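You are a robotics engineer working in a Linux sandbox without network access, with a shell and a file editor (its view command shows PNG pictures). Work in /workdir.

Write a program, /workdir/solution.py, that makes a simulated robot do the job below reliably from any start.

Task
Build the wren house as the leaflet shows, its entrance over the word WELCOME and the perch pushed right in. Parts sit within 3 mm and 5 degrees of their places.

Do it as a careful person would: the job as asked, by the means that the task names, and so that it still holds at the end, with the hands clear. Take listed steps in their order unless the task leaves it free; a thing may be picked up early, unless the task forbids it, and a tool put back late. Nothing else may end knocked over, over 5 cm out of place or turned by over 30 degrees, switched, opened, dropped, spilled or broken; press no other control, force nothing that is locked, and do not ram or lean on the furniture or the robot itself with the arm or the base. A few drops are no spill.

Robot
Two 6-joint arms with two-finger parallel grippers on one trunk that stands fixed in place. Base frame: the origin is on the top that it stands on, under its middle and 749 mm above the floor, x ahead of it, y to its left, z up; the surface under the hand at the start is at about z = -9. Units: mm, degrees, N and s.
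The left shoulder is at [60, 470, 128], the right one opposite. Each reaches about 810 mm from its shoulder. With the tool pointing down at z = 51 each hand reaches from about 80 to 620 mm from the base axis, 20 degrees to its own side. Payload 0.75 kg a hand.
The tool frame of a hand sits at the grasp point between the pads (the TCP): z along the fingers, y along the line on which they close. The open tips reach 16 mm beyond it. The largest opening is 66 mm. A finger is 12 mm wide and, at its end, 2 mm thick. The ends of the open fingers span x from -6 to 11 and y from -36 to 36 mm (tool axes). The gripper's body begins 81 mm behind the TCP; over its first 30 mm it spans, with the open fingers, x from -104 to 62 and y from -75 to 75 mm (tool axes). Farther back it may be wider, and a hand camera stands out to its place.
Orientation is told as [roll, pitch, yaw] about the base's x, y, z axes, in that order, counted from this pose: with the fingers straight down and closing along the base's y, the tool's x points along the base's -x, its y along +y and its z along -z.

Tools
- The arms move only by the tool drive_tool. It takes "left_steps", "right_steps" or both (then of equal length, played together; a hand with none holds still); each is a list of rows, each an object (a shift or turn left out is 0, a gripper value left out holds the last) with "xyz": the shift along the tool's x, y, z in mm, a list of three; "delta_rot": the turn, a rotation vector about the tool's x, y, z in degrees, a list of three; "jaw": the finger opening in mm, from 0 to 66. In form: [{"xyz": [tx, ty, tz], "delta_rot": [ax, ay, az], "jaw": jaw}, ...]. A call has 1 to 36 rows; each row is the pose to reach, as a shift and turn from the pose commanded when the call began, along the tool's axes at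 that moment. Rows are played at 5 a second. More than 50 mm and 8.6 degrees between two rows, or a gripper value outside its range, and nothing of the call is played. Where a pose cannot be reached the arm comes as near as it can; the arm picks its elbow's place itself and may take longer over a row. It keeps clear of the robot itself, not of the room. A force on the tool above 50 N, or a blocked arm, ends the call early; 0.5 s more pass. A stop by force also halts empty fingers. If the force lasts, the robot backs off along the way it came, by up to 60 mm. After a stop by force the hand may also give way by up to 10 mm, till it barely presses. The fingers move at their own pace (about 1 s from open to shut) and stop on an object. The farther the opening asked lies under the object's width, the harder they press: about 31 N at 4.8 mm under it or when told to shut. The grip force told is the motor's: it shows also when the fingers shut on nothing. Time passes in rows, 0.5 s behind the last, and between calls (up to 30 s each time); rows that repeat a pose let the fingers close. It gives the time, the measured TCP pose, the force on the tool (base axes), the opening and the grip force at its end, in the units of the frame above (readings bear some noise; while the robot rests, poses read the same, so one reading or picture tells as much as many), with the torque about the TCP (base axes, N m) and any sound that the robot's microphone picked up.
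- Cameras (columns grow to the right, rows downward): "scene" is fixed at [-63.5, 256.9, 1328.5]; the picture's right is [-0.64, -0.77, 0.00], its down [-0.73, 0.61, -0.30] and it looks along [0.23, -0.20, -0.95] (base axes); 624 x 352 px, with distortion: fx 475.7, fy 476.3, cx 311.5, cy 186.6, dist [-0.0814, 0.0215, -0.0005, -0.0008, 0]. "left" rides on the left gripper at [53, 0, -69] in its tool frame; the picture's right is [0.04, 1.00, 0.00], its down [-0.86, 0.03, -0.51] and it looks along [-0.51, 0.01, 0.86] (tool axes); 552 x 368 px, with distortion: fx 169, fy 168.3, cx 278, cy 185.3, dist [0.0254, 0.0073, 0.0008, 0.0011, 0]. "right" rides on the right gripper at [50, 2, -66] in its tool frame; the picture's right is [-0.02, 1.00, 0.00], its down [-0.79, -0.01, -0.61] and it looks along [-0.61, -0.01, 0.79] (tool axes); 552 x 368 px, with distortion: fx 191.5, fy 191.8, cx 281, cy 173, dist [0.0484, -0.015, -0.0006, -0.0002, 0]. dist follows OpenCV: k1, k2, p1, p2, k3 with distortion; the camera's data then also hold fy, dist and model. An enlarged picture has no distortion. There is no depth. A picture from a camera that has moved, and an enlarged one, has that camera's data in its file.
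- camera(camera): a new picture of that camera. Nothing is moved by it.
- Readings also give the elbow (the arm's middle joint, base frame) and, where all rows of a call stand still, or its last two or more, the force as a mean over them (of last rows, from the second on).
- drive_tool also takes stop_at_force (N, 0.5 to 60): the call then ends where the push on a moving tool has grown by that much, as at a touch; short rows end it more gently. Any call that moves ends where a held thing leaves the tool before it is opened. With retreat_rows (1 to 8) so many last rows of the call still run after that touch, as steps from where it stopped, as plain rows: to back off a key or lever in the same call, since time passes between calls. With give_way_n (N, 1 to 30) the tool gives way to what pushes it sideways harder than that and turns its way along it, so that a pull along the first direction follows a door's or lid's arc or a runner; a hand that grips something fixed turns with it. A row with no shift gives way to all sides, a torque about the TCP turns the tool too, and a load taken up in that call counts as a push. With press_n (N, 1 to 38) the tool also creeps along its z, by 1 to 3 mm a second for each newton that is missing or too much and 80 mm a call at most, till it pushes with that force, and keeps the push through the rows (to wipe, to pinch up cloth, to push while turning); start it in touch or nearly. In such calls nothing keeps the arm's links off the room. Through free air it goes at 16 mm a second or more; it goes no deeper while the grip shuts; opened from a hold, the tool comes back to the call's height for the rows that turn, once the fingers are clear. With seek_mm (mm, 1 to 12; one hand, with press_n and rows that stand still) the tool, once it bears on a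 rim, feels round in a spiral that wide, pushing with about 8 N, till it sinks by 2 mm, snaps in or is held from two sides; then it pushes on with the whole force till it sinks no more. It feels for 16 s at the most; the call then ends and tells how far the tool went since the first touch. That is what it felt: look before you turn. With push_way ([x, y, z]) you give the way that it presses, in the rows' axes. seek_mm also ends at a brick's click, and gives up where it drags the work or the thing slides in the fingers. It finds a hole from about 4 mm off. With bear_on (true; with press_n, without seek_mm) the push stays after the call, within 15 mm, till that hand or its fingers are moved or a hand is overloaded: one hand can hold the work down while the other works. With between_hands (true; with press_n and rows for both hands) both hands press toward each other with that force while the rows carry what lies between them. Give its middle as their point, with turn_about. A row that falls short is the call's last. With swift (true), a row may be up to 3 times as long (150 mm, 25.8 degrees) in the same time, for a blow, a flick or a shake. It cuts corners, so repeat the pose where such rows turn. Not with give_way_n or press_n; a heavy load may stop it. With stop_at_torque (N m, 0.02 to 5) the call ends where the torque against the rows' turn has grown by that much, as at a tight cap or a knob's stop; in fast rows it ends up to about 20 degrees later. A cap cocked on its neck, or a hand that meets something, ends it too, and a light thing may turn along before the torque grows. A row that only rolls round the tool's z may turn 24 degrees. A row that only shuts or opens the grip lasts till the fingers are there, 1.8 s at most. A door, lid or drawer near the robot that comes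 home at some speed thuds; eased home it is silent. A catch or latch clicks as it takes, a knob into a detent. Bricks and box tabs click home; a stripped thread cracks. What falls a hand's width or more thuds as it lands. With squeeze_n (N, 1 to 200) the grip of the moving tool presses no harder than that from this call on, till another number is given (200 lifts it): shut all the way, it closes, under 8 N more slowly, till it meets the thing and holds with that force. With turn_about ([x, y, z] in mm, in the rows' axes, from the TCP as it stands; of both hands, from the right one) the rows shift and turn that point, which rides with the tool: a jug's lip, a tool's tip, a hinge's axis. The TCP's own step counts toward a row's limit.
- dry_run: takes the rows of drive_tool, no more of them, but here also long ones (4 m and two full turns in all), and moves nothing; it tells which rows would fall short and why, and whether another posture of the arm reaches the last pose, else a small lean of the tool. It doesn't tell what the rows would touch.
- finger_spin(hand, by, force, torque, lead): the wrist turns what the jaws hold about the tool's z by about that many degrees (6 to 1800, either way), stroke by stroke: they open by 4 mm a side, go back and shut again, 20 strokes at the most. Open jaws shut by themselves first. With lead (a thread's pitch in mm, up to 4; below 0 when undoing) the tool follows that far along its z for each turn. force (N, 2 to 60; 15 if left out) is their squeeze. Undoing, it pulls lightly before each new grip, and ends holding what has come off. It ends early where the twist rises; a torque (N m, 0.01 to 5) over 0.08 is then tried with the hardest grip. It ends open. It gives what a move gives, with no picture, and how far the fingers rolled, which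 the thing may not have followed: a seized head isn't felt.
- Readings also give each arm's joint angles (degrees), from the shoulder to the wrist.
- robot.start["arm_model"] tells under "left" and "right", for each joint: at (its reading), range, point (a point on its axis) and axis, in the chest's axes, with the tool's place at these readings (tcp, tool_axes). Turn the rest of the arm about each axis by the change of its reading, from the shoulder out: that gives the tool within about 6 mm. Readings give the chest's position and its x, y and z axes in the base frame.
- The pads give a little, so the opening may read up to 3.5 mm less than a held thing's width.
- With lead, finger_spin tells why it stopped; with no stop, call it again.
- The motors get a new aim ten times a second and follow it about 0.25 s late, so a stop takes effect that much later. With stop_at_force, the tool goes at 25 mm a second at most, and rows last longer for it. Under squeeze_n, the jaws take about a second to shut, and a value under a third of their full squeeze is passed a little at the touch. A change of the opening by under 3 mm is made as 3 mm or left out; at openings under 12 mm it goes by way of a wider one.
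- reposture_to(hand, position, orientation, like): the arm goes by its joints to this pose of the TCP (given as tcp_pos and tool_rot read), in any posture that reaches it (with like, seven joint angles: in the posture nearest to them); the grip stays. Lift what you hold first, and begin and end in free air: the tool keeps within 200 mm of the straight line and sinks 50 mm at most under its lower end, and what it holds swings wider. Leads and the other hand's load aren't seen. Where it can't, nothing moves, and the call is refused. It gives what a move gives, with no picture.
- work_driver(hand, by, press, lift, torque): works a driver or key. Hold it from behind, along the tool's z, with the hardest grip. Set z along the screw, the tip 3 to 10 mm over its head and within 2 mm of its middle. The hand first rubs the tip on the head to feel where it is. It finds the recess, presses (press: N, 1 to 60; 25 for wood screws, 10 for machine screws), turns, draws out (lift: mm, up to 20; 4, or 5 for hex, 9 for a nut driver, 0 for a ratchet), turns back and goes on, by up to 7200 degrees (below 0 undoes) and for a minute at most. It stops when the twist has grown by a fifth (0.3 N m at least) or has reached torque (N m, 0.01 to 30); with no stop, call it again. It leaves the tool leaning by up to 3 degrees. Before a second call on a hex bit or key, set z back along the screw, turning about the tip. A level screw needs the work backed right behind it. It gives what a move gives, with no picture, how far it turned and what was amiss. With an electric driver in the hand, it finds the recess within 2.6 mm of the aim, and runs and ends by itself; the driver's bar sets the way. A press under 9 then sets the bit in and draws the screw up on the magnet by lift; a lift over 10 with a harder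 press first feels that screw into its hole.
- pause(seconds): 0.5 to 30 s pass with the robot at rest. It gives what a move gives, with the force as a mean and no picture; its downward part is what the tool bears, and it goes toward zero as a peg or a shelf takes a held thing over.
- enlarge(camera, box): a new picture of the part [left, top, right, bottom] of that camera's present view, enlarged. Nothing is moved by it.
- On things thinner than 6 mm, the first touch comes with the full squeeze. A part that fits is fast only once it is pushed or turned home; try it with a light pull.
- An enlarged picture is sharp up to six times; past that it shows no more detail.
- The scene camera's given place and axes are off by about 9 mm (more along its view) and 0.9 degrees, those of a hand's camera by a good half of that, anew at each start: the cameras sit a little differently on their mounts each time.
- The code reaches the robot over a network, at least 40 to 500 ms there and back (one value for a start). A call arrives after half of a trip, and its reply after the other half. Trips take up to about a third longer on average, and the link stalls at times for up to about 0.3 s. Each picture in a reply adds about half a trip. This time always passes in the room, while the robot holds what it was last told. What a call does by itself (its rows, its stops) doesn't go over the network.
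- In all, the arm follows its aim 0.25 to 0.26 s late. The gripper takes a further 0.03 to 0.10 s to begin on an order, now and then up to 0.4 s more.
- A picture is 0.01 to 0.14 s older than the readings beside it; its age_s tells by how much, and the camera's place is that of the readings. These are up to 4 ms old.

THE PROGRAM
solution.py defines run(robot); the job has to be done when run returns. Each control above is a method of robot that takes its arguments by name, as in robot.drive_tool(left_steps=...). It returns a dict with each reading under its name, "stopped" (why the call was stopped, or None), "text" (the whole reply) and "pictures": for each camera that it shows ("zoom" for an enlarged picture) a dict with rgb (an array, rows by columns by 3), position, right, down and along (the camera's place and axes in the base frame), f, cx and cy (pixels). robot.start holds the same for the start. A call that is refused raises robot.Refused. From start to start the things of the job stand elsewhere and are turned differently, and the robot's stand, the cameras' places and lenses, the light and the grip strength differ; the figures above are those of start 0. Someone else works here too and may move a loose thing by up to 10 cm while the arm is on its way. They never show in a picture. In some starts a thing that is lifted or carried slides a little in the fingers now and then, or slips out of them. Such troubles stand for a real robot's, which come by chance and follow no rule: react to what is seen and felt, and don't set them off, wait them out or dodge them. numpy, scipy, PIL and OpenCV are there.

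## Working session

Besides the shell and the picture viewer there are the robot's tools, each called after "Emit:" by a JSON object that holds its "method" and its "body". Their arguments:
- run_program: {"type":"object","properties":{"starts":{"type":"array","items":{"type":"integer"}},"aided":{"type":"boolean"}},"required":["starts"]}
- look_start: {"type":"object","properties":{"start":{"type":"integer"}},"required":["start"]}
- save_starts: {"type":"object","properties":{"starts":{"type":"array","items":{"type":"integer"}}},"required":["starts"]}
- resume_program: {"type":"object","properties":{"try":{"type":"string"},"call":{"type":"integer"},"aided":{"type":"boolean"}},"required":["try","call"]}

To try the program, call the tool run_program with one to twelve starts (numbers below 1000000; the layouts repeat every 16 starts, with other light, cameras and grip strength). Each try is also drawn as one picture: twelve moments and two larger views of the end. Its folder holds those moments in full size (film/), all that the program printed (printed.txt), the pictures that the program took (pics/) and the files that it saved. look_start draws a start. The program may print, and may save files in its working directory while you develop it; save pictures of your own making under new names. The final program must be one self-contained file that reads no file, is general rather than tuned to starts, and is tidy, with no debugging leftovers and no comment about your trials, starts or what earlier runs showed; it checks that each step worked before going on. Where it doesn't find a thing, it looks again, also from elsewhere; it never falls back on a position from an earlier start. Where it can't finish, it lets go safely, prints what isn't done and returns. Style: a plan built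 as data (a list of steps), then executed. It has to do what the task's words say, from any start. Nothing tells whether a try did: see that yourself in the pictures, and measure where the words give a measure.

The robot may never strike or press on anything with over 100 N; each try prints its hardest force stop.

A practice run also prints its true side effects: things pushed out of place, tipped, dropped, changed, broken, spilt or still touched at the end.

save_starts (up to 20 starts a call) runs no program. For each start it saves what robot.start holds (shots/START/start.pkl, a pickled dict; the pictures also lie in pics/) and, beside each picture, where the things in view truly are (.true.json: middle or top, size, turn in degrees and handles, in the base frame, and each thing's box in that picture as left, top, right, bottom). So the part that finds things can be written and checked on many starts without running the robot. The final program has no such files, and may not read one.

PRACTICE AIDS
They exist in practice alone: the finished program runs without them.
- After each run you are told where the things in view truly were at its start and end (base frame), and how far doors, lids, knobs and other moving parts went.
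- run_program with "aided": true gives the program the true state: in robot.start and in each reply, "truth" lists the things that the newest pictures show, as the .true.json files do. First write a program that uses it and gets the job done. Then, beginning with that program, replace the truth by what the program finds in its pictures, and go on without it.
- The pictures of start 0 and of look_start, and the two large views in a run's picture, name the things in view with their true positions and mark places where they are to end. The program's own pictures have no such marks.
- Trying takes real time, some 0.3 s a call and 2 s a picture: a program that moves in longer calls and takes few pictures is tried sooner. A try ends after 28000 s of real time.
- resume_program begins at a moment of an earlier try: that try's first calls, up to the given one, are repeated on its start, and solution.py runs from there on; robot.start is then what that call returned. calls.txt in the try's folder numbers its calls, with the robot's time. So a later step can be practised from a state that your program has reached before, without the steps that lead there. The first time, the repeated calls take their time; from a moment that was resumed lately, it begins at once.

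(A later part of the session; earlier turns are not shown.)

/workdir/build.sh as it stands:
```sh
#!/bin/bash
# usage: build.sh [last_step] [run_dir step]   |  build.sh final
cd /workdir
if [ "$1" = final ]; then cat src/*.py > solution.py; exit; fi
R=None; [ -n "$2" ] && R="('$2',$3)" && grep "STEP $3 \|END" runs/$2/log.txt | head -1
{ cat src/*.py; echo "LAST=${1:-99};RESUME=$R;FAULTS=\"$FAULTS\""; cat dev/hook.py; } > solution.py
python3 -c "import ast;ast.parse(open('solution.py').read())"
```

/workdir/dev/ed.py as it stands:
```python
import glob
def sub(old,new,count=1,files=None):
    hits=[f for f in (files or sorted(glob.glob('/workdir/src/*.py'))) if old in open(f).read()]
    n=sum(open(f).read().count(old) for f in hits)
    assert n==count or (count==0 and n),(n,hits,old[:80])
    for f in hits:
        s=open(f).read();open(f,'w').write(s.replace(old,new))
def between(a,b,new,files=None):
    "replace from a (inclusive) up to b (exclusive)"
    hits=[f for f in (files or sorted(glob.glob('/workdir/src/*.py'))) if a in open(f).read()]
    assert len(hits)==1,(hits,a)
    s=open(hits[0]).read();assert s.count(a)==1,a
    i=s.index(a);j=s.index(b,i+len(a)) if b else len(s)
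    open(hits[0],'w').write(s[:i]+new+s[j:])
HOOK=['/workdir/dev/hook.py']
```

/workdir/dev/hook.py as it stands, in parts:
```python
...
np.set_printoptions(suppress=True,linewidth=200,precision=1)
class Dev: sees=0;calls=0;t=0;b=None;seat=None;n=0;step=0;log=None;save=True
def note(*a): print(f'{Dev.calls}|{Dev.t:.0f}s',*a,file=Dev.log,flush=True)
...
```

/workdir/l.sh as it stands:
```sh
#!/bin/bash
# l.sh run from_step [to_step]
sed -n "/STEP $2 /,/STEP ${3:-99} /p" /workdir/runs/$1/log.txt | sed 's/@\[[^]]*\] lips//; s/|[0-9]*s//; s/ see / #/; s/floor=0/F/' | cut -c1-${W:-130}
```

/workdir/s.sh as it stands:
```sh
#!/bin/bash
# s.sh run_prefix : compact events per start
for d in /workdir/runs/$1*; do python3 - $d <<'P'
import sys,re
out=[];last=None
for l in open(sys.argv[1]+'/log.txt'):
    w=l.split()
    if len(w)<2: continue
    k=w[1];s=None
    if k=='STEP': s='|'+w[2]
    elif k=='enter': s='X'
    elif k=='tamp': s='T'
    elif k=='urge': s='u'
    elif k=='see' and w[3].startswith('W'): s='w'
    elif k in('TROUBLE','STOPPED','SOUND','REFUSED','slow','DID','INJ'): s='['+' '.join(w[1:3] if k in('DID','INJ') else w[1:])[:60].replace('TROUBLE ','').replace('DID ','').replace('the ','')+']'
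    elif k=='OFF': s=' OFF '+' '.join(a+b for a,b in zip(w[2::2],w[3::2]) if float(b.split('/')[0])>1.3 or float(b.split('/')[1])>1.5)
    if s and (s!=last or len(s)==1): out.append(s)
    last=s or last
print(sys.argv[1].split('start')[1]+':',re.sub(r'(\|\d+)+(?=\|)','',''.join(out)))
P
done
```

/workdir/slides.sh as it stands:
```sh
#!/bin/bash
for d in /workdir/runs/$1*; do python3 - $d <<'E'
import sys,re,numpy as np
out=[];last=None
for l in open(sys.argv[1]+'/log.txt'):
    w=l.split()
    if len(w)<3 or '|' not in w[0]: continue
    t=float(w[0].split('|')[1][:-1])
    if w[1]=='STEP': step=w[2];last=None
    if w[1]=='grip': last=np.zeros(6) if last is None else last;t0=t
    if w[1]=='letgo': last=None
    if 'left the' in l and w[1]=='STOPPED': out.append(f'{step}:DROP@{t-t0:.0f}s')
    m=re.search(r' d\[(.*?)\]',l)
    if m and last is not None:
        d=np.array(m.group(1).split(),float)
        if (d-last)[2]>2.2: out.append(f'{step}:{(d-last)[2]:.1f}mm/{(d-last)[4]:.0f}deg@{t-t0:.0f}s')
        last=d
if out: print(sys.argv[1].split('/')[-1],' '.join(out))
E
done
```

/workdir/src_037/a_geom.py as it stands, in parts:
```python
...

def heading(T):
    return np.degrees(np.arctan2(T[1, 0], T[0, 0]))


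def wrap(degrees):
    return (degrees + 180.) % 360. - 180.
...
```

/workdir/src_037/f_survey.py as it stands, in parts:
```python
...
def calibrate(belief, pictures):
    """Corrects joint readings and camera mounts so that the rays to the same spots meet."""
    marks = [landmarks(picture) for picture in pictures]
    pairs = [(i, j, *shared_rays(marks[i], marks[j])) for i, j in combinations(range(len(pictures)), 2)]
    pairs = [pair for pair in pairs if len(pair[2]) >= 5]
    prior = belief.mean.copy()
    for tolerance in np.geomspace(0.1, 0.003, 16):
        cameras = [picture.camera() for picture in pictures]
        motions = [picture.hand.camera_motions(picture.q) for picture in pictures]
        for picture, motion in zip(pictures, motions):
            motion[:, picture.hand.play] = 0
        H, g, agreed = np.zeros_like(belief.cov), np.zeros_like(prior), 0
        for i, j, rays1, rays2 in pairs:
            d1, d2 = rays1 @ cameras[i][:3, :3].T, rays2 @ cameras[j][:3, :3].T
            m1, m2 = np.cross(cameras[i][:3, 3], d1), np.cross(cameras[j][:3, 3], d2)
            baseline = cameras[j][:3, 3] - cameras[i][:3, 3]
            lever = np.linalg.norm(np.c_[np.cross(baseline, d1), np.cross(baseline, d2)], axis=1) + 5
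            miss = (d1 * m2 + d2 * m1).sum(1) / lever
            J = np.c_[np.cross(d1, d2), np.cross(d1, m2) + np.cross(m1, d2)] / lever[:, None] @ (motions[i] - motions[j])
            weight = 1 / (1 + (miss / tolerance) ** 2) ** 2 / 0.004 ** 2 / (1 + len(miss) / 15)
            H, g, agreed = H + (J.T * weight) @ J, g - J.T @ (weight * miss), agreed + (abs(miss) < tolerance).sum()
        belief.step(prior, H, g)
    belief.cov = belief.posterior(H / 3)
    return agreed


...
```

```bash
cd /workdir/dev && python3 - <<'E'
from ed import *
sub('''def heading(T):
    return np.degrees(np.arctan2(T[1, 0], T[0, 0]))


''','')
sub('''class Dev:''','''def heading(T): return np.degrees(np.arctan2(T[1,0],T[0,0]))
class Dev:''',files=HOOK)
sub('''H, g, agreed = np.zeros_like(belief.cov), np.zeros_like(prior), 0''','''H, g = np.zeros_like(belief.cov), np.zeros_like(prior)''')
sub('''H, g, agreed = H + (J.T * weight) @ J, g - J.T @ (weight * miss), agreed + (abs(miss) < tolerance).sum()''','''H, g = H + (J.T * weight) @ J, g - J.T @ (weight * miss)''')
sub('''    return agreed
''','')
E
cd .. && ./build.sh; rm -f runs/037*/s[0-9]*.pkl; ls shots | head -40
```

```text
0
1
10
1009
11
12
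13
14
15
16
17
2
25
3
4
41
5
6
7
8
9
```

Emit:
{"method": "run_program", "body": {"starts": [145,147,148,149,151,152,154,156,158,160,162,166]}}

```text
start 145: the program ran to its end; ended at 1086 s after 842 calls; force stops 0; side effects: none; picture: runs/041_start145/film.png
truly, at the start (base frame, mm): wren house floor middle [368.0, -30.0, 12.0], turned -87.0 degrees; entrance gable middle [388.0, 279.0, 66.0], turned 90.0 degrees; plain gable middle [454.0, 280.0, 66.0], turned -90.0 degrees; side board middle [341.0, 259.0, 24.0], turned -83.0 degrees; side board middle [317.0, 214.0, 24.0], turned 90.0 degrees; side board middle [256.0, 344.0, 24.0], turned -90.0 degrees; side board middle [256.0, 214.0, 24.0], turned -90.0 degrees; roof slat middle [421.0, -142.0, 15.0], turned 93.0 degrees; roof slat middle [412.0, -231.0, 15.0], turned 94.0 degrees; roof slat middle [416.0, -296.0, 15.0], turned 93.0 degrees; roof slat middle [413.0, -361.0, 15.0], turned 88.0 degrees; ridge beam middle [241.0, -227.0, 24.0], turned 90.0 degrees; chimney pot middle [282.0, -265.0, 21.0], turned 73.0 degrees; perch middle [278.0, -328.0, 9.0], turned 100.0 degrees; wall rack middle [352.0, 279.0, 6.0], turned -90.0 degrees; roof rack middle [360.0, -261.0, 3.0], turned -90.0 degrees
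truly, at the end (base frame, mm): wren house floor middle [258.0, 7.0, 12.0], turned 0.0 degrees; entrance gable middle [258.0, -34.0, 76.0], turned 0.0 degrees; plain gable middle [258.0, 79.0, 76.0], turned 180.0 degrees; side board middle [203.0, 22.0, 75.0], turned 90.0 degrees; side board middle [313.0, 22.0, 34.0], turned 90.0 degrees; side board middle [203.0, 22.0, 34.0], turned 90.0 degrees; roof slat middle [321.0, 22.0, 105.0], turned -180.0 degrees; roof slat middle [228.0, 22.0, 129.0], turned 0.0 degrees; roof slat middle [287.0, 22.0, 129.0], turned -180.0 degrees; roof slat middle [194.0, 22.0, 105.0], turned 0.0 degrees; ridge beam middle [257.0, 22.0, 144.0], turned 90.0 degrees; chimney pot middle [257.0, 22.0, 171.0], turned 135.0 degrees; perch middle [257.0, -56.0, 55.0], turned -1.0 degrees; wall rack middle [351.0, 279.0, 6.0], turned -90.0 degrees; roof rack middle [360.0, -254.0, 3.0], turned -89.0 degrees

start 147: the program ran to its end; ended at 1194 s after 885 calls; force stops 0; side effects: none; picture: runs/041_start147/film.png
truly, at the start (base frame, mm): wren house floor middle [308.0, 5.0, 7.0], turned -87.0 degrees; entrance gable middle [341.0, 277.0, 63.0], turned 93.0 degrees; plain gable middle [409.0, 281.0, 63.0], turned -87.0 degrees; side board middle [264.0, 340.0, 19.0], turned 93.0 degrees; side board middle [343.0, 183.0, 19.0], turned 10.0 degrees; side board middle [202.0, 336.0, 19.0], turned -87.0 degrees; side board middle [209.0, 203.0, 19.0], turned -87.0 degrees; roof slat middle [392.0, -138.0, 10.0], turned 93.0 degrees; roof slat middle [396.0, -200.0, 10.0], turned 94.0 degrees; roof slat middle [399.0, -262.0, 10.0], turned 94.0 degrees; roof slat middle [403.0, -324.0, 10.0], turned 91.0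 degrees; ridge beam middle [227.0, -221.0, 20.0], turned 86.0 degrees; chimney pot middle [284.0, -250.0, 17.0], turned -125.0 degrees; perch middle [274.0, -328.0, 4.0], turned 92.0 degrees; wall rack middle [305.0, 275.0, 1.0], turned -87.0 degrees; roof rack middle [338.0, -235.0, -2.0], turned -86.0 degrees
truly, at the end (base frame, mm): wren house floor middle [258.0, 25.0, 7.0], turned 0.0 degrees; entrance gable middle [258.0, -18.0, 73.0], turned 0.0 degrees; plain gable middle [258.0, 98.0, 73.0], turned 180.0 degrees; side board middle [315.0, 40.0, 30.0], turned 90.0 degrees; side board middle [202.0, 41.0, 72.0], turned 90.0 degrees; side board middle [202.0, 41.0, 30.0], turned 90.0 degrees; roof slat middle [193.0, 41.0, 103.0], turned 180.0 degrees; roof slat middle [289.0, 40.0, 127.0], turned 180.0 degrees; roof slat middle [228.0, 40.0, 127.0], turned 180.0 degrees; roof slat middle [324.0, 40.0, 103.0], turned 0.0 degrees; ridge beam middle [258.0, 40.0, 143.0], turned 90.0 degrees; chimney pot middle [258.0, 40.0, 171.0], turned -109.0 degrees; perch middle [258.0, -40.0, 51.0], turned 0.0 degrees; wall rack middle [304.0, 275.0, 1.0], turned -87.0 degrees; roof rack middle [338.0, -235.0, -2.0], turned -86.0 degrees

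start 148: the program ran to its end; ended at 1123 s after 924 calls; force stops 0; side effects: none; picture: runs/041_start148/film.png
truly, at the start (base frame, mm): wren house floor middle [405.0, 14.0, 7.0], turned -97.0 degrees; entrance gable middle [428.0, 275.0, 57.0], turned 83.0 degrees; plain gable middle [488.0, 268.0, 57.0], turned -97.0 degrees; side board middle [370.0, 343.0, 18.0], turned 83.0 degrees; side board middle [391.0, 270.0, 18.0], turned 93.0 degrees; side board middle [314.0, 349.0, 18.0], turned -97.0 degrees; side board middle [300.0, 230.0, 18.0], turned -97.0 degrees; roof slat middle [390.0, -182.0, 11.0], turned 85.0 degrees; roof slat middle [397.0, -238.0, 11.0], turned 83.0 degrees; roof slat middle [390.0, -297.0, 11.0], turned 83.0 degrees; roof slat middle [366.0, -364.0, 11.0], turned 75.0 degrees; ridge beam middle [228.0, -222.0, 19.0], turned 86.0 degrees; chimney pot middle [268.0, -261.0, 16.0], turned -17.0 degrees; perch middle [237.0, -335.0, 5.0], turned -97.0 degrees; roof rack middle [333.0, -260.0, -1.0], turned -97.0 degrees; wall rack middle [396.0, 279.0, 1.0], turned -97.0 degrees
truly, at the end (base frame, mm): wren house floor middle [263.0, 9.0, 7.0], turned -1.0 degrees; entrance gable middle [262.0, -29.0, 66.0], turned -1.0 degrees; plain gable middle [265.0, 75.0, 66.0], turned 179.0 degrees; side board middle [213.0, 25.0, 28.0], turned 89.0 degrees; side board middle [213.0, 24.0, 65.0], turned -91.0 degrees; side board middle [314.0, 22.0, 28.0], turned 88.0 degrees; side board middle [314.0, 22.0, 65.0], turned -91.0 degrees; roof slat middle [205.0, 25.0, 93.0], turned -1.0 degrees; roof slat middle [291.0, 22.0, 115.0], turned 179.0 degrees; roof slat middle [236.0, 24.0, 115.0], turned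 179.0 degrees; roof slat middle [322.0, 21.0, 93.0], turned -1.0 degrees; ridge beam middle [264.0, 23.0, 129.0], turned -91.0 degrees; chimney pot middle [264.0, 23.0, 154.0], turned -106.0 degrees; perch middle [262.0, -49.0, 46.0], turned -1.0 degrees; wall rack middle [395.0, 279.0, 1.0], turned -97.0 degrees; roof rack middle [333.0, -256.0, -1.0], turned -96.0 degrees

start 149: the program ran to its end; ended at 1280 s after 939 calls; force stops 0; side effects: none; picture: runs/041_start149/film.png
truly, at the start (base frame, mm): wren house floor middle [383.0, -80.0, 7.0], turned -110.0 degrees; entrance gable middle [432.0, 215.0, 57.0], turned 85.0 degrees; plain gable middle [493.0, 210.0, 57.0], turned -95.0 degrees; side board middle [371.0, 281.0, 18.0], turned 85.0 degrees; side board middle [398.0, 233.0, 18.0], turned -95.0 degrees; side board middle [314.0, 285.0, 18.0], turned -95.0 degrees; side board middle [156.0, 174.0, 10.0], turned 15.0 degrees; roof slat middle [413.0, -222.0, 11.0], turned 93.0 degrees; roof slat middle [415.0, -285.0, 11.0], turned 85.0 degrees; roof slat middle [406.0, -343.0, 11.0], turned 90.0 degrees; roof slat middle [433.0, -412.0, 11.0], turned 84.0 degrees; ridge beam middle [245.0, -281.0, 19.0], turned 77.0 degrees; chimney pot middle [300.0, -254.0, 16.0], turned 8.0 degrees; perch middle [259.0, -400.0, 5.0], turned 85.0 degrees; roof rack middle [360.0, -321.0, -1.0], turned -95.0 degrees; wall rack middle [399.0, 218.0, 1.0], turned -95.0 degrees
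truly, at the end (base frame, mm): wren house floor middle [258.0, 0.0, 7.0], turned -1.0 degrees; entrance gable middle [257.0, -39.0, 67.0], turned -1.0 degrees; plain gable middle [259.0, 67.0, 67.0], turned 179.0 degrees; side board middle [207.0, 15.0, 65.0], turned -91.0 degrees; side board middle [309.0, 13.0, 65.0], turned -91.0 degrees; side board middle [309.0, 13.0, 27.0], turned 89.0 degrees; side board middle [207.0, 15.0, 27.0], turned 89.0 degrees; roof slat middle [198.0, 15.0, 93.0], turned -1.0 degrees; roof slat middle [286.0, 14.0, 116.0], turned -1.0 degrees; roof slat middle [230.0, 15.0, 116.0], turned 179.0 degrees; roof slat middle [317.0, 13.0, 93.0], turned -1.0 degrees; ridge beam middle [258.0, 14.0, 130.0], turned 89.0 degrees; chimney pot middle [258.0, 14.0, 155.0], turned 68.0 degrees; perch middle [257.0, -59.0, 47.0], turned -2.0 degrees; roof rack middle [360.0, -322.0, -1.0], turned -95.0 degrees; wall rack middle [399.0, 218.0, 1.0], turned -95.0 degrees

start 151: the program ran to its end; ended at 1288 s after 818 calls; force stops 0; side effects: none; picture: runs/041_start151/film.png
truly, at the start (base frame, mm): wren house floor middle [401.0, -49.0, 11.0], turned -88.0 degrees; entrance gable middle [490.0, 229.0, 68.0], turned 88.0 degrees; plain gable middle [420.0, 232.0, 68.0], turned -92.0 degrees; side board middle [347.0, 303.0, 24.0], turned 88.0 degrees; side board middle [342.0, 166.0, 24.0], turned 88.0 degrees; side board middle [282.0, 306.0, 24.0], turned -92.0 degrees; side board middle [278.0, 168.0, 24.0], turned -92.0 degrees; roof slat middle [431.0, -213.0, 14.0], turned 88.0 degrees; roof slat middle [429.0, -276.0, 14.0], turned 87.0 degrees; roof slat middle [427.0, -338.0, 14.0], turned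 88.0 degrees; roof slat middle [426.0, -401.0, 14.0], turned 88.0 degrees; ridge beam middle [255.0, -268.0, 24.0], turned 88.0 degrees; chimney pot middle [308.0, -279.0, 21.0], turned 164.0 degrees; perch middle [284.0, -391.0, 8.0], turned -87.0 degrees; wall rack middle [382.0, 233.0, 4.0], turned -92.0 degrees; roof rack middle [370.0, -305.0, 1.0], turned -92.0 degrees
truly, at the end (base frame, mm): wren house floor middle [252.0, -16.0, 11.0], turned 1.0 degrees; entrance gable middle [253.0, -61.0, 79.0], turned 1.0 degrees; plain gable middle [251.0, 60.0, 79.0], turned -179.0 degrees; side board middle [310.0, 1.0, 34.0], turned -89.0 degrees; side board middle [194.0, -1.0, 78.0], turned -89.0 degrees; side board middle [194.0, -1.0, 34.0], turned -89.0 degrees; roof slat middle [185.0, 0.0, 110.0], turned -179.0 degrees; roof slat middle [320.0, 0.0, 110.0], turned -179.0 degrees; roof slat middle [221.0, -1.0, 135.0], turned -179.0 degrees; roof slat middle [284.0, 0.0, 135.0], turned 1.0 degrees; ridge beam middle [252.0, 0.0, 151.0], turned 91.0 degrees; chimney pot middle [253.0, 0.0, 180.0], turned -134.0 degrees; perch middle [254.0, -84.0, 56.0], turned 0.0 degrees; roof rack middle [370.0, -305.0, 1.0], turned -92.0 degrees; wall rack middle [382.0, 233.0, 4.0], turned -92.0 degrees

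start 152: the program ran to its end; ended at 1412 s after 1006 calls; force stops 0; side effects: none; picture: runs/041_start152/film.png
truly, at the start (base frame, mm): wren house floor middle [437.0, -15.0, 8.0], turned 176.0 degrees; entrance gable middle [384.0, 269.0, 59.0], turned 95.0 degrees; plain gable middle [446.0, 275.0, 59.0], turned -85.0 degrees; side board middle [313.0, 324.0, 19.0], turned 95.0 degrees; side board middle [324.0, 203.0, 19.0], turned 95.0 degrees; side board middle [256.0, 319.0, 19.0], turned -85.0 degrees; side board middle [267.0, 198.0, 19.0], turned -85.0 degrees; roof slat middle [454.0, -168.0, 14.0], turned 98.0 degrees; roof slat middle [469.0, -222.0, 14.0], turned 101.0 degrees; roof slat middle [478.0, -302.0, 14.0], turned 88.0 degrees; roof slat middle [474.0, -383.0, 14.0], turned -76.0 degrees; ridge beam middle [255.0, -252.0, 13.0], turned 95.0 degrees; chimney pot middle [349.0, -193.0, 18.0], turned 50.0 degrees; perch middle [325.0, -353.0, 7.0], turned 83.0 degrees; wall rack middle [351.0, 266.0, 2.0], turned -85.0 degrees; roof rack middle [408.0, -271.0, 1.0], turned -83.0 degrees
truly, at the end (base frame, mm): wren house floor middle [261.0, 8.0, 8.0], turned 0.0 degrees; entrance gable middle [261.0, -31.0, 68.0], turned 0.0 degrees; plain gable middle [260.0, 75.0, 68.0], turned -180.0 degrees; side board middle [312.0, 23.0, 67.0], turned -89.0 degrees; side board middle [209.0, 22.0, 29.0], turned 90.0 degrees; side board middle [312.0, 23.0, 29.0], turned -90.0 degrees; side board middle [209.0, 22.0, 67.0], turned 91.0 degrees; roof slat middle [233.0, 22.0, 117.0], turned 0.0 degrees; roof slat middle [289.0, 22.0, 117.0], turned -180.0 degrees; roof slat middle [201.0, 22.0, 95.0], turned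 -180.0 degrees; roof slat middle [320.0, 23.0, 95.0], turned -180.0 degrees; ridge beam middle [261.0, 22.0, 131.0], turned 91.0 degrees; chimney pot middle [261.0, 22.0, 157.0], turned 21.0 degrees; perch middle [261.0, -51.0, 48.0], turned 1.0 degrees; wall rack middle [351.0, 266.0, 2.0], turned -85.0 degrees; roof rack middle [408.0, -269.0, 1.0], turned -84.0 degrees

start 154: the program ran to its end; ended at 1222 s after 842 calls; force stops 0; side effects: none; picture: runs/041_start154/film.png
truly, at the start (base frame, mm): wren house floor middle [350.0, 12.0, 16.0], turned -88.0 degrees; entrance gable middle [391.0, 300.0, 69.0], turned 83.0 degrees; plain gable middle [455.0, 292.0, 69.0], turned -97.0 degrees; side board middle [395.0, 189.0, 28.0], turned -16.0 degrees; side board middle [314.0, 245.0, 28.0], turned 83.0 degrees; side board middle [269.0, 379.0, 28.0], turned -97.0 degrees; side board middle [254.0, 252.0, 28.0], turned -97.0 degrees; roof slat middle [386.0, -136.0, 21.0], turned 77.0 degrees; roof slat middle [365.0, -207.0, 21.0], turned 92.0 degrees; roof slat middle [368.0, -270.0, 21.0], turned 97.0 degrees; roof slat middle [321.0, -334.0, 21.0], turned 88.0 degrees; ridge beam middle [201.0, -182.0, 29.0], turned 83.0 degrees; chimney pot middle [228.0, -256.0, 26.0], turned 118.0 degrees; perch middle [188.0, -295.0, 14.0], turned 89.0 degrees; roof rack middle [298.0, -233.0, 8.0], turned -97.0 degrees; wall rack middle [356.0, 304.0, 10.0], turned -97.0 degrees
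truly, at the end (base frame, mm): wren house floor middle [254.0, 43.0, 16.0], turned 0.0 degrees; entrance gable middle [254.0, 3.0, 79.0], turned 0.0 degrees; plain gable middle [254.0, 114.0, 79.0], turned -180.0 degrees; side board middle [308.0, 59.0, 38.0], turned 90.0 degrees; side board middle [200.0, 58.0, 38.0], turned -90.0 degrees; side board middle [308.0, 58.0, 78.0], turned 90.0 degrees; side board middle [200.0, 58.0, 78.0], turned 90.0 degrees; roof slat middle [317.0, 58.0, 107.0], turned 180.0 degrees; roof slat middle [191.0, 58.0, 107.0], turned 180.0 degrees; roof slat middle [225.0, 58.0, 131.0], turned 0.0 degrees; roof slat middle [283.0, 58.0, 131.0], turned 180.0 degrees; ridge beam middle [254.0, 58.0, 146.0], turned 90.0 degrees; chimney pot middle [255.0, 59.0, 173.0], turned 177.0 degrees; perch middle [254.0, -19.0, 57.0], turned 0.0 degrees; wall rack middle [356.0, 304.0, 10.0], turned -97.0 degrees; roof rack middle [297.0, -233.0, 8.0], turned -98.0 degrees

start 156: the program ran to its end; ended at 1282 s after 878 calls; force stops 0; side effects: none; picture: runs/041_start156/film.png
truly, at the start (base frame, mm): wren house floor middle [367.0, -42.0, 12.0], turned -98.0 degrees; entrance gable middle [392.0, 258.0, 63.0], turned 84.0 degrees; plain gable middle [454.0, 251.0, 63.0], turned -96.0 degrees; side board middle [332.0, 327.0, 24.0], turned 84.0 degrees; side board middle [319.0, 204.0, 24.0], turned 84.0 degrees; side board middle [275.0, 333.0, 24.0], turned -96.0 degrees; side board middle [261.0, 210.0, 24.0], turned -96.0 degrees; roof slat middle [383.0, -166.0, 18.0], turned 73.0 degrees; roof slat middle [381.0, -243.0, 18.0], turned 85.0 degrees; roof slat middle [360.0, -314.0, 18.0], turned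 84.0 degrees; roof slat middle [350.0, -389.0, 18.0], turned 89.0 degrees; ridge beam middle [209.0, -230.0, 25.0], turned 78.0 degrees; chimney pot middle [252.0, -188.0, 22.0], turned 125.0 degrees; perch middle [213.0, -358.0, 11.0], turned 84.0 degrees; wall rack middle [359.0, 262.0, 6.0], turned -96.0 degrees; roof rack middle [305.0, -276.0, 5.0], turned -96.0 degrees
truly, at the end (base frame, mm): wren house floor middle [256.0, 8.0, 12.0], turned 0.0 degrees; entrance gable middle [256.0, -31.0, 73.0], turned 0.0 degrees; plain gable middle [255.0, 76.0, 73.0], turned -180.0 degrees; side board middle [307.0, 23.0, 72.0], turned 90.0 degrees; side board middle [307.0, 23.0, 33.0], turned 90.0 degrees; side board middle [203.0, 22.0, 72.0], turned 90.0 degrees; side board middle [203.0, 22.0, 33.0], turned 91.0 degrees; roof slat middle [227.0, 22.0, 123.0], turned -179.0 degrees; roof slat middle [195.0, 22.0, 100.0], turned -179.0 degrees; roof slat middle [315.0, 23.0, 100.0], turned 1.0 degrees; roof slat middle [283.0, 23.0, 123.0], turned 1.0 degrees; ridge beam middle [255.0, 23.0, 137.0], turned 91.0 degrees; chimney pot middle [255.0, 22.0, 163.0], turned -174.0 degrees; perch middle [256.0, -52.0, 52.0], turned 1.0 degrees; roof rack middle [305.0, -276.0, 5.0], turned -96.0 degrees; wall rack middle [358.0, 262.0, 6.0], turned -96.0 degrees

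start 158: the program ran to its end; ended at 1249 s after 813 calls; force stops 0; side effects: none; picture: runs/041_start158/film.png
truly, at the start (base frame, mm): wren house floor middle [383.0, -23.0, 8.0], turned 85.0 degrees; entrance gable middle [397.0, 283.0, 65.0], turned 86.0 degrees; plain gable middle [467.0, 278.0, 65.0], turned -94.0 degrees; side board middle [327.0, 355.0, 21.0], turned 86.0 degrees; side board middle [319.0, 219.0, 21.0], turned 86.0 degrees; side board middle [263.0, 359.0, 21.0], turned -94.0 degrees; side board middle [255.0, 223.0, 21.0], turned -94.0 degrees; roof slat middle [388.0, -160.0, 13.0], turned 89.0 degrees; roof slat middle [393.0, -229.0, 13.0], turned 86.0 degrees; roof slat middle [389.0, -288.0, 13.0], turned 85.0 degrees; roof slat middle [398.0, -351.0, 13.0], turned 84.0 degrees; ridge beam middle [217.0, -218.0, 22.0], turned 86.0 degrees; chimney pot middle [257.0, -149.0, 19.0], turned -84.0 degrees; perch middle [238.0, -349.0, 6.0], turned 106.0 degrees; wall rack middle [360.0, 285.0, 2.0], turned -94.0 degrees; roof rack middle [332.0, -254.0, -1.0], turned -94.0 degrees
truly, at the end (base frame, mm): wren house floor middle [255.0, 6.0, 8.0], turned 1.0 degrees; entrance gable middle [256.0, -37.0, 76.0], turned 1.0 degrees; plain gable middle [254.0, 81.0, 76.0], turned -179.0 degrees; side board middle [197.0, 21.0, 32.0], turned -89.0 degrees; side board middle [312.0, 23.0, 32.0], turned 91.0 degrees; side board middle [197.0, 21.0, 75.0], turned 91.0 degrees; roof slat middle [322.0, 23.0, 106.0], turned 1.0 degrees; roof slat middle [188.0, 21.0, 106.0], turned 1.0 degrees; roof slat middle [224.0, 21.0, 131.0], turned -179.0 degrees; roof slat middle [286.0, 22.0, 131.0], turned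 1.0 degrees; ridge beam middle [255.0, 22.0, 147.0], turned -89.0 degrees; chimney pot middle [255.0, 22.0, 176.0], turned -83.0 degrees; perch middle [256.0, -60.0, 53.0], turned 1.0 degrees; wall rack middle [360.0, 285.0, 2.0], turned -93.0 degrees; roof rack middle [331.0, -256.0, -1.0], turned -94.0 degrees

start 160: the program ran to its end; ended at 1294 s after 860 calls; force stops 0; side effects: none; picture: runs/041_start160/film.png
truly, at the start (base frame, mm): wren house floor middle [334.0, -75.0, 7.0], turned -94.0 degrees; entrance gable middle [370.0, 228.0, 61.0], turned 87.0 degrees; plain gable middle [406.0, 223.0, 61.0], turned -96.0 degrees; side board middle [303.0, 295.0, 19.0], turned 87.0 degrees; side board middle [296.0, 167.0, 19.0], turned 87.0 degrees; side board middle [243.0, 298.0, 19.0], turned -93.0 degrees; side board middle [236.0, 170.0, 19.0], turned -93.0 degrees; roof slat middle [389.0, -192.0, 12.0], turned 88.0 degrees; roof slat middle [375.0, -273.0, 12.0], turned 88.0 degrees; roof slat middle [372.0, -334.0, 12.0], turned 88.0 degrees; roof slat middle [366.0, -417.0, 12.0], turned 70.0 degrees; ridge beam middle [200.0, -263.0, 20.0], turned 88.0 degrees; chimney pot middle [254.0, -260.0, 17.0], turned -41.0 degrees; perch middle [221.0, -359.0, 5.0], turned 104.0 degrees; wall rack middle [335.0, 229.0, 1.0], turned -93.0 degrees; roof rack middle [315.0, -301.0, -1.0], turned -92.0 degrees
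truly, at the end (base frame, mm): wren house floor middle [253.0, -9.0, 7.0], turned 0.0 degrees; entrance gable middle [253.0, -50.0, 71.0], turned 0.0 degrees; plain gable middle [253.0, 62.0, 71.0], turned -180.0 degrees; side board middle [199.0, 6.0, 69.0], turned -90.0 degrees; side board middle [199.0, 6.0, 29.0], turned -90.0 degrees; side board middle [308.0, 6.0, 29.0], turned -90.0 degrees; roof slat middle [316.0, 6.0, 99.0], turned 180.0 degrees; roof slat middle [283.0, 6.0, 123.0], turned 180.0 degrees; roof slat middle [224.0, 5.0, 123.0], turned 180.0 degrees; roof slat middle [190.0, 5.0, 99.0], turned 180.0 degrees; ridge beam middle [253.0, 6.0, 137.0], turned -90.0 degrees; chimney pot middle [254.0, 6.0, 165.0], turned 95.0 degrees; perch middle [253.0, -72.0, 49.0], turned 0.0 degrees; roof rack middle [315.0, -301.0, -1.0], turned -92.0 degrees; wall rack middle [334.0, 229.0, 1.0], turned -93.0 degrees

start 162: the program ran to its end; ended at 1103 s after 845 calls; force stops 0; side effects: none; picture: runs/041_start162/film.png
truly, at the start (base frame, mm): wren house floor middle [369.0, -56.0, 8.0], turned -84.0 degrees; entrance gable middle [349.0, 233.0, 63.0], turned 97.0 degrees; plain gable middle [414.0, 241.0, 63.0], turned -83.0 degrees; side board middle [271.0, 289.0, 20.0], turned 97.0 degrees; side board middle [286.0, 160.0, 20.0], turned 97.0 degrees; side board middle [210.0, 282.0, 20.0], turned -83.0 degrees; side board middle [225.0, 153.0, 20.0], turned -83.0 degrees; roof slat middle [428.0, -175.0, 13.0], turned 88.0 degrees; roof slat middle [436.0, -256.0, 13.0], turned -85.0 degrees; roof slat middle [459.0, -321.0, 13.0], turned 101.0 degrees; roof slat middle [467.0, -383.0, 13.0], turned 98.0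 degrees; ridge beam middle [274.0, -282.0, 22.0], turned 96.0 degrees; chimney pot middle [334.0, -294.0, 19.0], turned -141.0 degrees; perch middle [318.0, -397.0, 7.0], turned 95.0 degrees; wall rack middle [313.0, 229.0, 2.0], turned -83.0 degrees; roof rack middle [381.0, -297.0, 0.0], turned -80.0 degrees
truly, at the end (base frame, mm): wren house floor middle [262.0, -26.0, 8.0], turned 0.0 degrees; entrance gable middle [262.0, -67.0, 73.0], turned 0.0 degrees; plain gable middle [261.0, 45.0, 73.0], turned -180.0 degrees; side board middle [316.0, -11.0, 31.0], turned 90.0 degrees; side board middle [207.0, -11.0, 31.0], turned -90.0 degrees; side board middle [207.0, -11.0, 71.0], turned 90.0 degrees; roof slat middle [198.0, -11.0, 101.0], turned 0.0 degrees; roof slat middle [325.0, -11.0, 101.0], turned 0.0 degrees; roof slat middle [232.0, -11.0, 125.0], turned -180.0 degrees; roof slat middle [291.0, -11.0, 125.0], turned 0.0 degrees; ridge beam middle [262.0, -11.0, 140.0], turned 90.0 degrees; chimney pot middle [262.0, -11.0, 168.0], turned 70.0 degrees; perch middle [262.0, -89.0, 51.0], turned 0.0 degrees; roof rack middle [381.0, -297.0, 0.0], turned -80.0 degrees; wall rack middle [314.0, 229.0, 2.0], turned -83.0 degrees

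start 166: the program ran to its end; ended at 1187 s after 985 calls; force stops 0; side effects: none; picture: runs/041_start166/film.png
truly, at the start (base frame, mm): wren house floor middle [395.0, 16.0, 12.0], turned -169.0 degrees; entrance gable middle [458.0, 302.0, 66.0], turned 91.0 degrees; plain gable middle [393.0, 301.0, 66.0], turned 90.0 degrees; side board middle [344.0, 316.0, 24.0], turned -88.0 degrees; side board middle [324.0, 237.0, 24.0], turned 90.0 degrees; side board middle [262.0, 364.0, 24.0], turned -90.0 degrees; side board middle [264.0, 236.0, 24.0], turned -90.0 degrees; roof slat middle [430.0, -155.0, 17.0], turned 93.0 degrees; roof slat middle [430.0, -215.0, 17.0], turned 90.0 degrees; roof slat middle [422.0, -287.0, 17.0], turned 77.0 degrees; roof slat middle [430.0, -351.0, 17.0], turned 73.0 degrees; ridge beam middle [254.0, -209.0, 25.0], turned 98.0 degrees; chimney pot middle [288.0, -142.0, 22.0], turned -49.0 degrees; perch middle [274.0, -328.0, 10.0], turned -93.0 degrees; roof rack middle [366.0, -244.0, 4.0], turned -90.0 degrees; wall rack middle [358.0, 301.0, 6.0], turned -90.0 degrees
truly, at the end (base frame, mm): wren house floor middle [256.0, 11.0, 12.0], turned 1.0 degrees; entrance gable middle [257.0, -30.0, 76.0], turned 1.0 degrees; plain gable middle [254.0, 81.0, 76.0], turned -179.0 degrees; side board middle [310.0, 27.0, 34.0], turned 91.0 degrees; side board middle [202.0, 24.0, 34.0], turned 91.0 degrees; side board middle [202.0, 24.0, 75.0], turned 91.0 degrees; roof slat middle [285.0, 26.0, 128.0], turned -179.0 degrees; roof slat middle [227.0, 25.0, 128.0], turned -179.0 degrees; roof slat middle [193.0, 24.0, 104.0], turned 1.0 degrees; roof slat middle [319.0, 27.0, 104.0],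 turned 1.0 degrees; ridge beam middle [256.0, 26.0, 143.0], turned -88.0 degrees; chimney pot middle [256.0, 26.0, 170.0], turned -63.0 degrees; perch middle [258.0, -51.0, 54.0], turned 1.0 degrees; wall rack middle [358.0, 301.0, 6.0], turned -89.0 degrees; roof rack middle [366.0, -243.0, 4.0], turned -90.0 degrees
```

```bash
cd /workdir; ./s.sh 041 | cut -c1-600; ./slides.sh 041
```

```text
145: |4T|5X|6w|7ww|8u|14www|15 OFF boa0.4/2.8 per1.4/0.8
147: |1w[floor isn't where it was][right hand finds no place to look from][refind]|3w|4w|14ww|15 OFF pla1.4/0.5 per1.7/3.8
148: |3ww|5w|6w|7X|12w|14wwT|15 OFF boa0.9/1.6 boa1.4/1.2 per1.3/2.5
149: |3w|7wwT|8uX|14ww|15 OFF 
151: |3ww|14www|15 OFF boa1.5/0.3 sla1.4/0.3
152: |5X|6w|8XuX|9[STOPPED stopped in row 8 (right hand): held thing left t][right arm stopped in row 8 (right hand): hel][refind]|10w|14w|15 OFF boa1.1/1.6 sla1.4/0.1
154: |1w[floor isn't where it was][left hand finds no place to look from][refind]|3w|5w|8X|10X|14w|15 OFF 
156: |1w|8X|14wXw|15 OFF boa1.4/0.8 sla1.4/0.2
158: |3w|7w|8X|10w|14wwww|15 OFF boa1.8/0.8 boa1.5/0.5 per1.4/0.2
160: |3ww|5w|10ww|12wwu|14wwww|15 OFF boa0.5/1.7 boa1.5/0.4
162: |13u|14ww|15 OFF 
166: |3w|4ww|5X|8X|11w|13w|14w[fingers missed perch][refind]wwww|15 OFF pla1.5/0.5 boa1.5/0.5 boa1.5/0.7 per1.4/0.2
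041_start145 2:4.8mm/-0deg@13s 9:4.8mm/-1deg@19s 10:4.6mm/-1deg@17s
041_start148 3:22.5mm/-0deg@2s 12:3.0mm/-5deg@20s
041_start152 2:5.5mm/0deg@13s 6:3.5mm/-3deg@15s 7:5.3mm/-0deg@19s 9:DROP@3s 12:2.3mm/-4deg@24s
041_start158 10:5.5mm/1deg@22s
041_start166 4:6.0mm/-0deg@3s 10:4.2mm/1deg@16s 14:3.1mm/-0deg@102s
```

View /workdir/runs/041_start147/film.png

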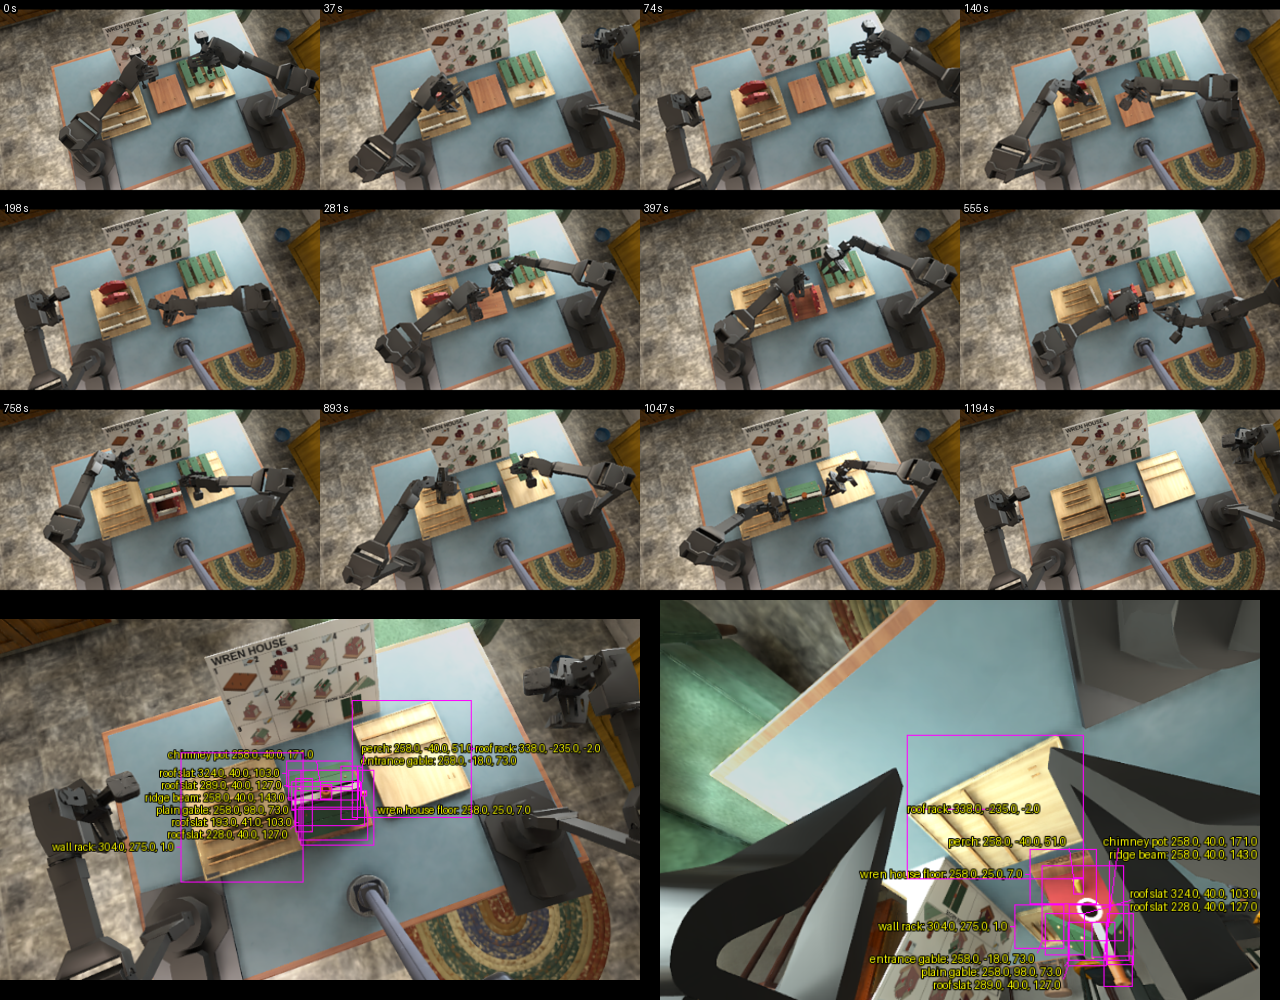

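```bash
cd /workdir && for r in 145 147 148 149 151 152 154 156 158 160 162 166; do echo -n "$r: "; sed -n '/STEP 14/,/STEP 15/p' runs/041_start$r/log.txt | grep lips | tail -4 | sed 's/.*perch=//; s/@\[[^]]*\]//; s/ d\[.*//; s/lips//; s/ang//' | paste -s; done | tr -s ' '; W=120 ./l.sh 041_start166 14 15 | head -14
```

```text
145: 0.76 [1.9 -3.2 -0.6] [2.6 2.5 -0.1]	0.75 [2.1 -3.6 -0.6] [2.4 2.1 -0.2]	0.85 [0.8 -0.1 0.7] [-2.8 -0.8 0. ]	0.57 [0.3 -0.1 -0.5] [-0.9 0.2 -0. ]
147: 0.75 [0.8 -1.1 -0.4] [2.9 2. 0.2]	0.71 [1.7 -2.7 -0.4] [3.8 2.4 -0.1]	0.77 [-2.8 5.8 -0.5] [-4. -2. -0.]	0.75 [-1.9 3.8 -0. ] [-3.4 -1.9 -0. ]
148: 0.81 [-0.6 0.5 -0. ] [0.4 -2.7 -0. ]	0.84 [-0.7 0.7 -0. ] [-0.6 -3.3 -0. ]	0.87 [-0.1 0. 0.3] [0.3 -2.5 -0. ]	0.94 [-0. -0.1 0.2] [1.4 -2. -0. ]
149: 0.73 [1. -1.2 -0.4] [2.7 2.8 0.1]	0.69 [1. -1.3 -0.4] [2.8 2.8 0.1]	0.87 [0.2 -0.3 -0.5] [-0.4 0.3 0. ]	0.84 [0.2 -0.3 -0.6] [-0.6 -0. -0. ]
151: 0.78 [-0.1 -0.4 0.7] [0.4 0.4 -0.2]	0.77 [0. -0.5 0.9] [0.5 1. -0.2]	0.79 [0.2 -0.2 0.7] [0.1 1.1 -0. ]	0.79 [0.3 -0.3 0.7] [0.1 1.4 -0. ]
152: 0.71 [0.1 -1.6 0.2] [1. 0.2 -0.2]	0.76 [0.2 -2.7 -0.6] [2. 0.1 -0.1]	0.85 [0. -0.3 -0.3] [-0.1 -0.3 -0. ]	0.87 [0. 0.1 -0.7] [0. -0.6 -0. ]
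154: 0.83 [0.8 -1. -0.3] [2.8 2. -0.3]	0.83 [1. -1.2 -0.2] [3.1 2.8 -0.2]	0.77 [0.1 0.1 0. ] [-0.2 -0.2 0. ]	0.71 [0.4 -0.1 0. ] [0.7 0.4 -0. ]
156: 0.81 [1.5 -3.2 -0. ] [6.4 2.5 -0.5]	0.83 [1.6 -3.4 -0. ] [6.3 2.8 -0.4]	0.73 [0.2 0.2 -0. ] [-0.3 -0.1 -0. ]	0.71 [0.4 0.1 -0.1] [0.2 0.1 0. ]
158: 0.83 [1.1 -3.1 -0.3] [6.4 2.3 0.1]	0.71 [1. -2.7 -0.4] [6.2 2.5 -0. ]	0.93 [1.8 -3.1 1.2] [-0.1 -0. 0. ]	0.76 [-0.1 -0.6 -0.5] [0.1 0.1 0. ]
160: 0.77 [0.6 -1.5 -0.3] [3.6 1.8 -0.5]	0.76 [0.7 -1.5 -0.4] [3.8 1.9 -0.5]	0.76 [0.1 0. -0.1] [-0.4 -0.1 0. ]	0.68 [0.1 0.1 -0.3] [0. 0. 0.]
162: 0.85 [0.8 -1.1 -0.4] [3.3 2.8 -0.3]	0.88 [0.8 -1.2 -0.4] [3.3 2.4 -0.4]	0.61 [-0.2 0.3 -0.1] [-0.3 -0.4 0. ]	0.59 [-0.2 0.5 -0.5] [-0.2 -0. 0. ]
166: 0.77 [0.3 -0.1 0.9] [-0.4 0.9 -0.2]	0.81 [0.3 0.1 0.5] [-1.1 0.7 -0.3]	0.86 [0.1 -0.2 1.4] [-0.6 0.3 -0. ]	0.82 [0.1 0.1 -0.6] [-0.3 0.1 -0. ]
822 STEP 14 perch, pushed right in real 1591 cpu 155
822 grasp right 6.7 jaw 32 tip [ -0.   -1.  -26.1] z [-0.  -0.8  0.6] q [  69.   65.  116. -166.  135. -136.]
826 #170 Wperch=0.73 @[285. -332.4 9.9 86.4]
829 #171 perch=0.70 @[285. -332.2 9.9 86.4]
831 #172 perch=0.69 @[285. -332. 9.9 86.6]
833 grip 17.9
835 TROUBLE the fingers missed the perch
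855 DID refind [   0.1   -0.     1.   284.5    1.     0.    -0.1 -330.6    0.     1.     0.    10.1]
859 grasp right 7.0 jaw 32 tip [ -0.   -1.  -26.1] z [-0.  -0.8  0.6] q [ 55.  70. 103. 150. 138.   5.]
863 #173 WWperch=0.69 @[283. -330.5 10.8 85.9]
866 #174 WWperch=0.65 @[282.5 -330.4 10.6 85.8]
868 #175 perch=0.64 @[282.9 -330.1 10.5 85.9]
870 grip 10.8
872 #176 WWperch=0.65 lips [41.8 -1.1 300.1] ang [-0.6 94.7 0.7] d[0. 0.1 0.5 -0.5 -0.1 -0.7]
```

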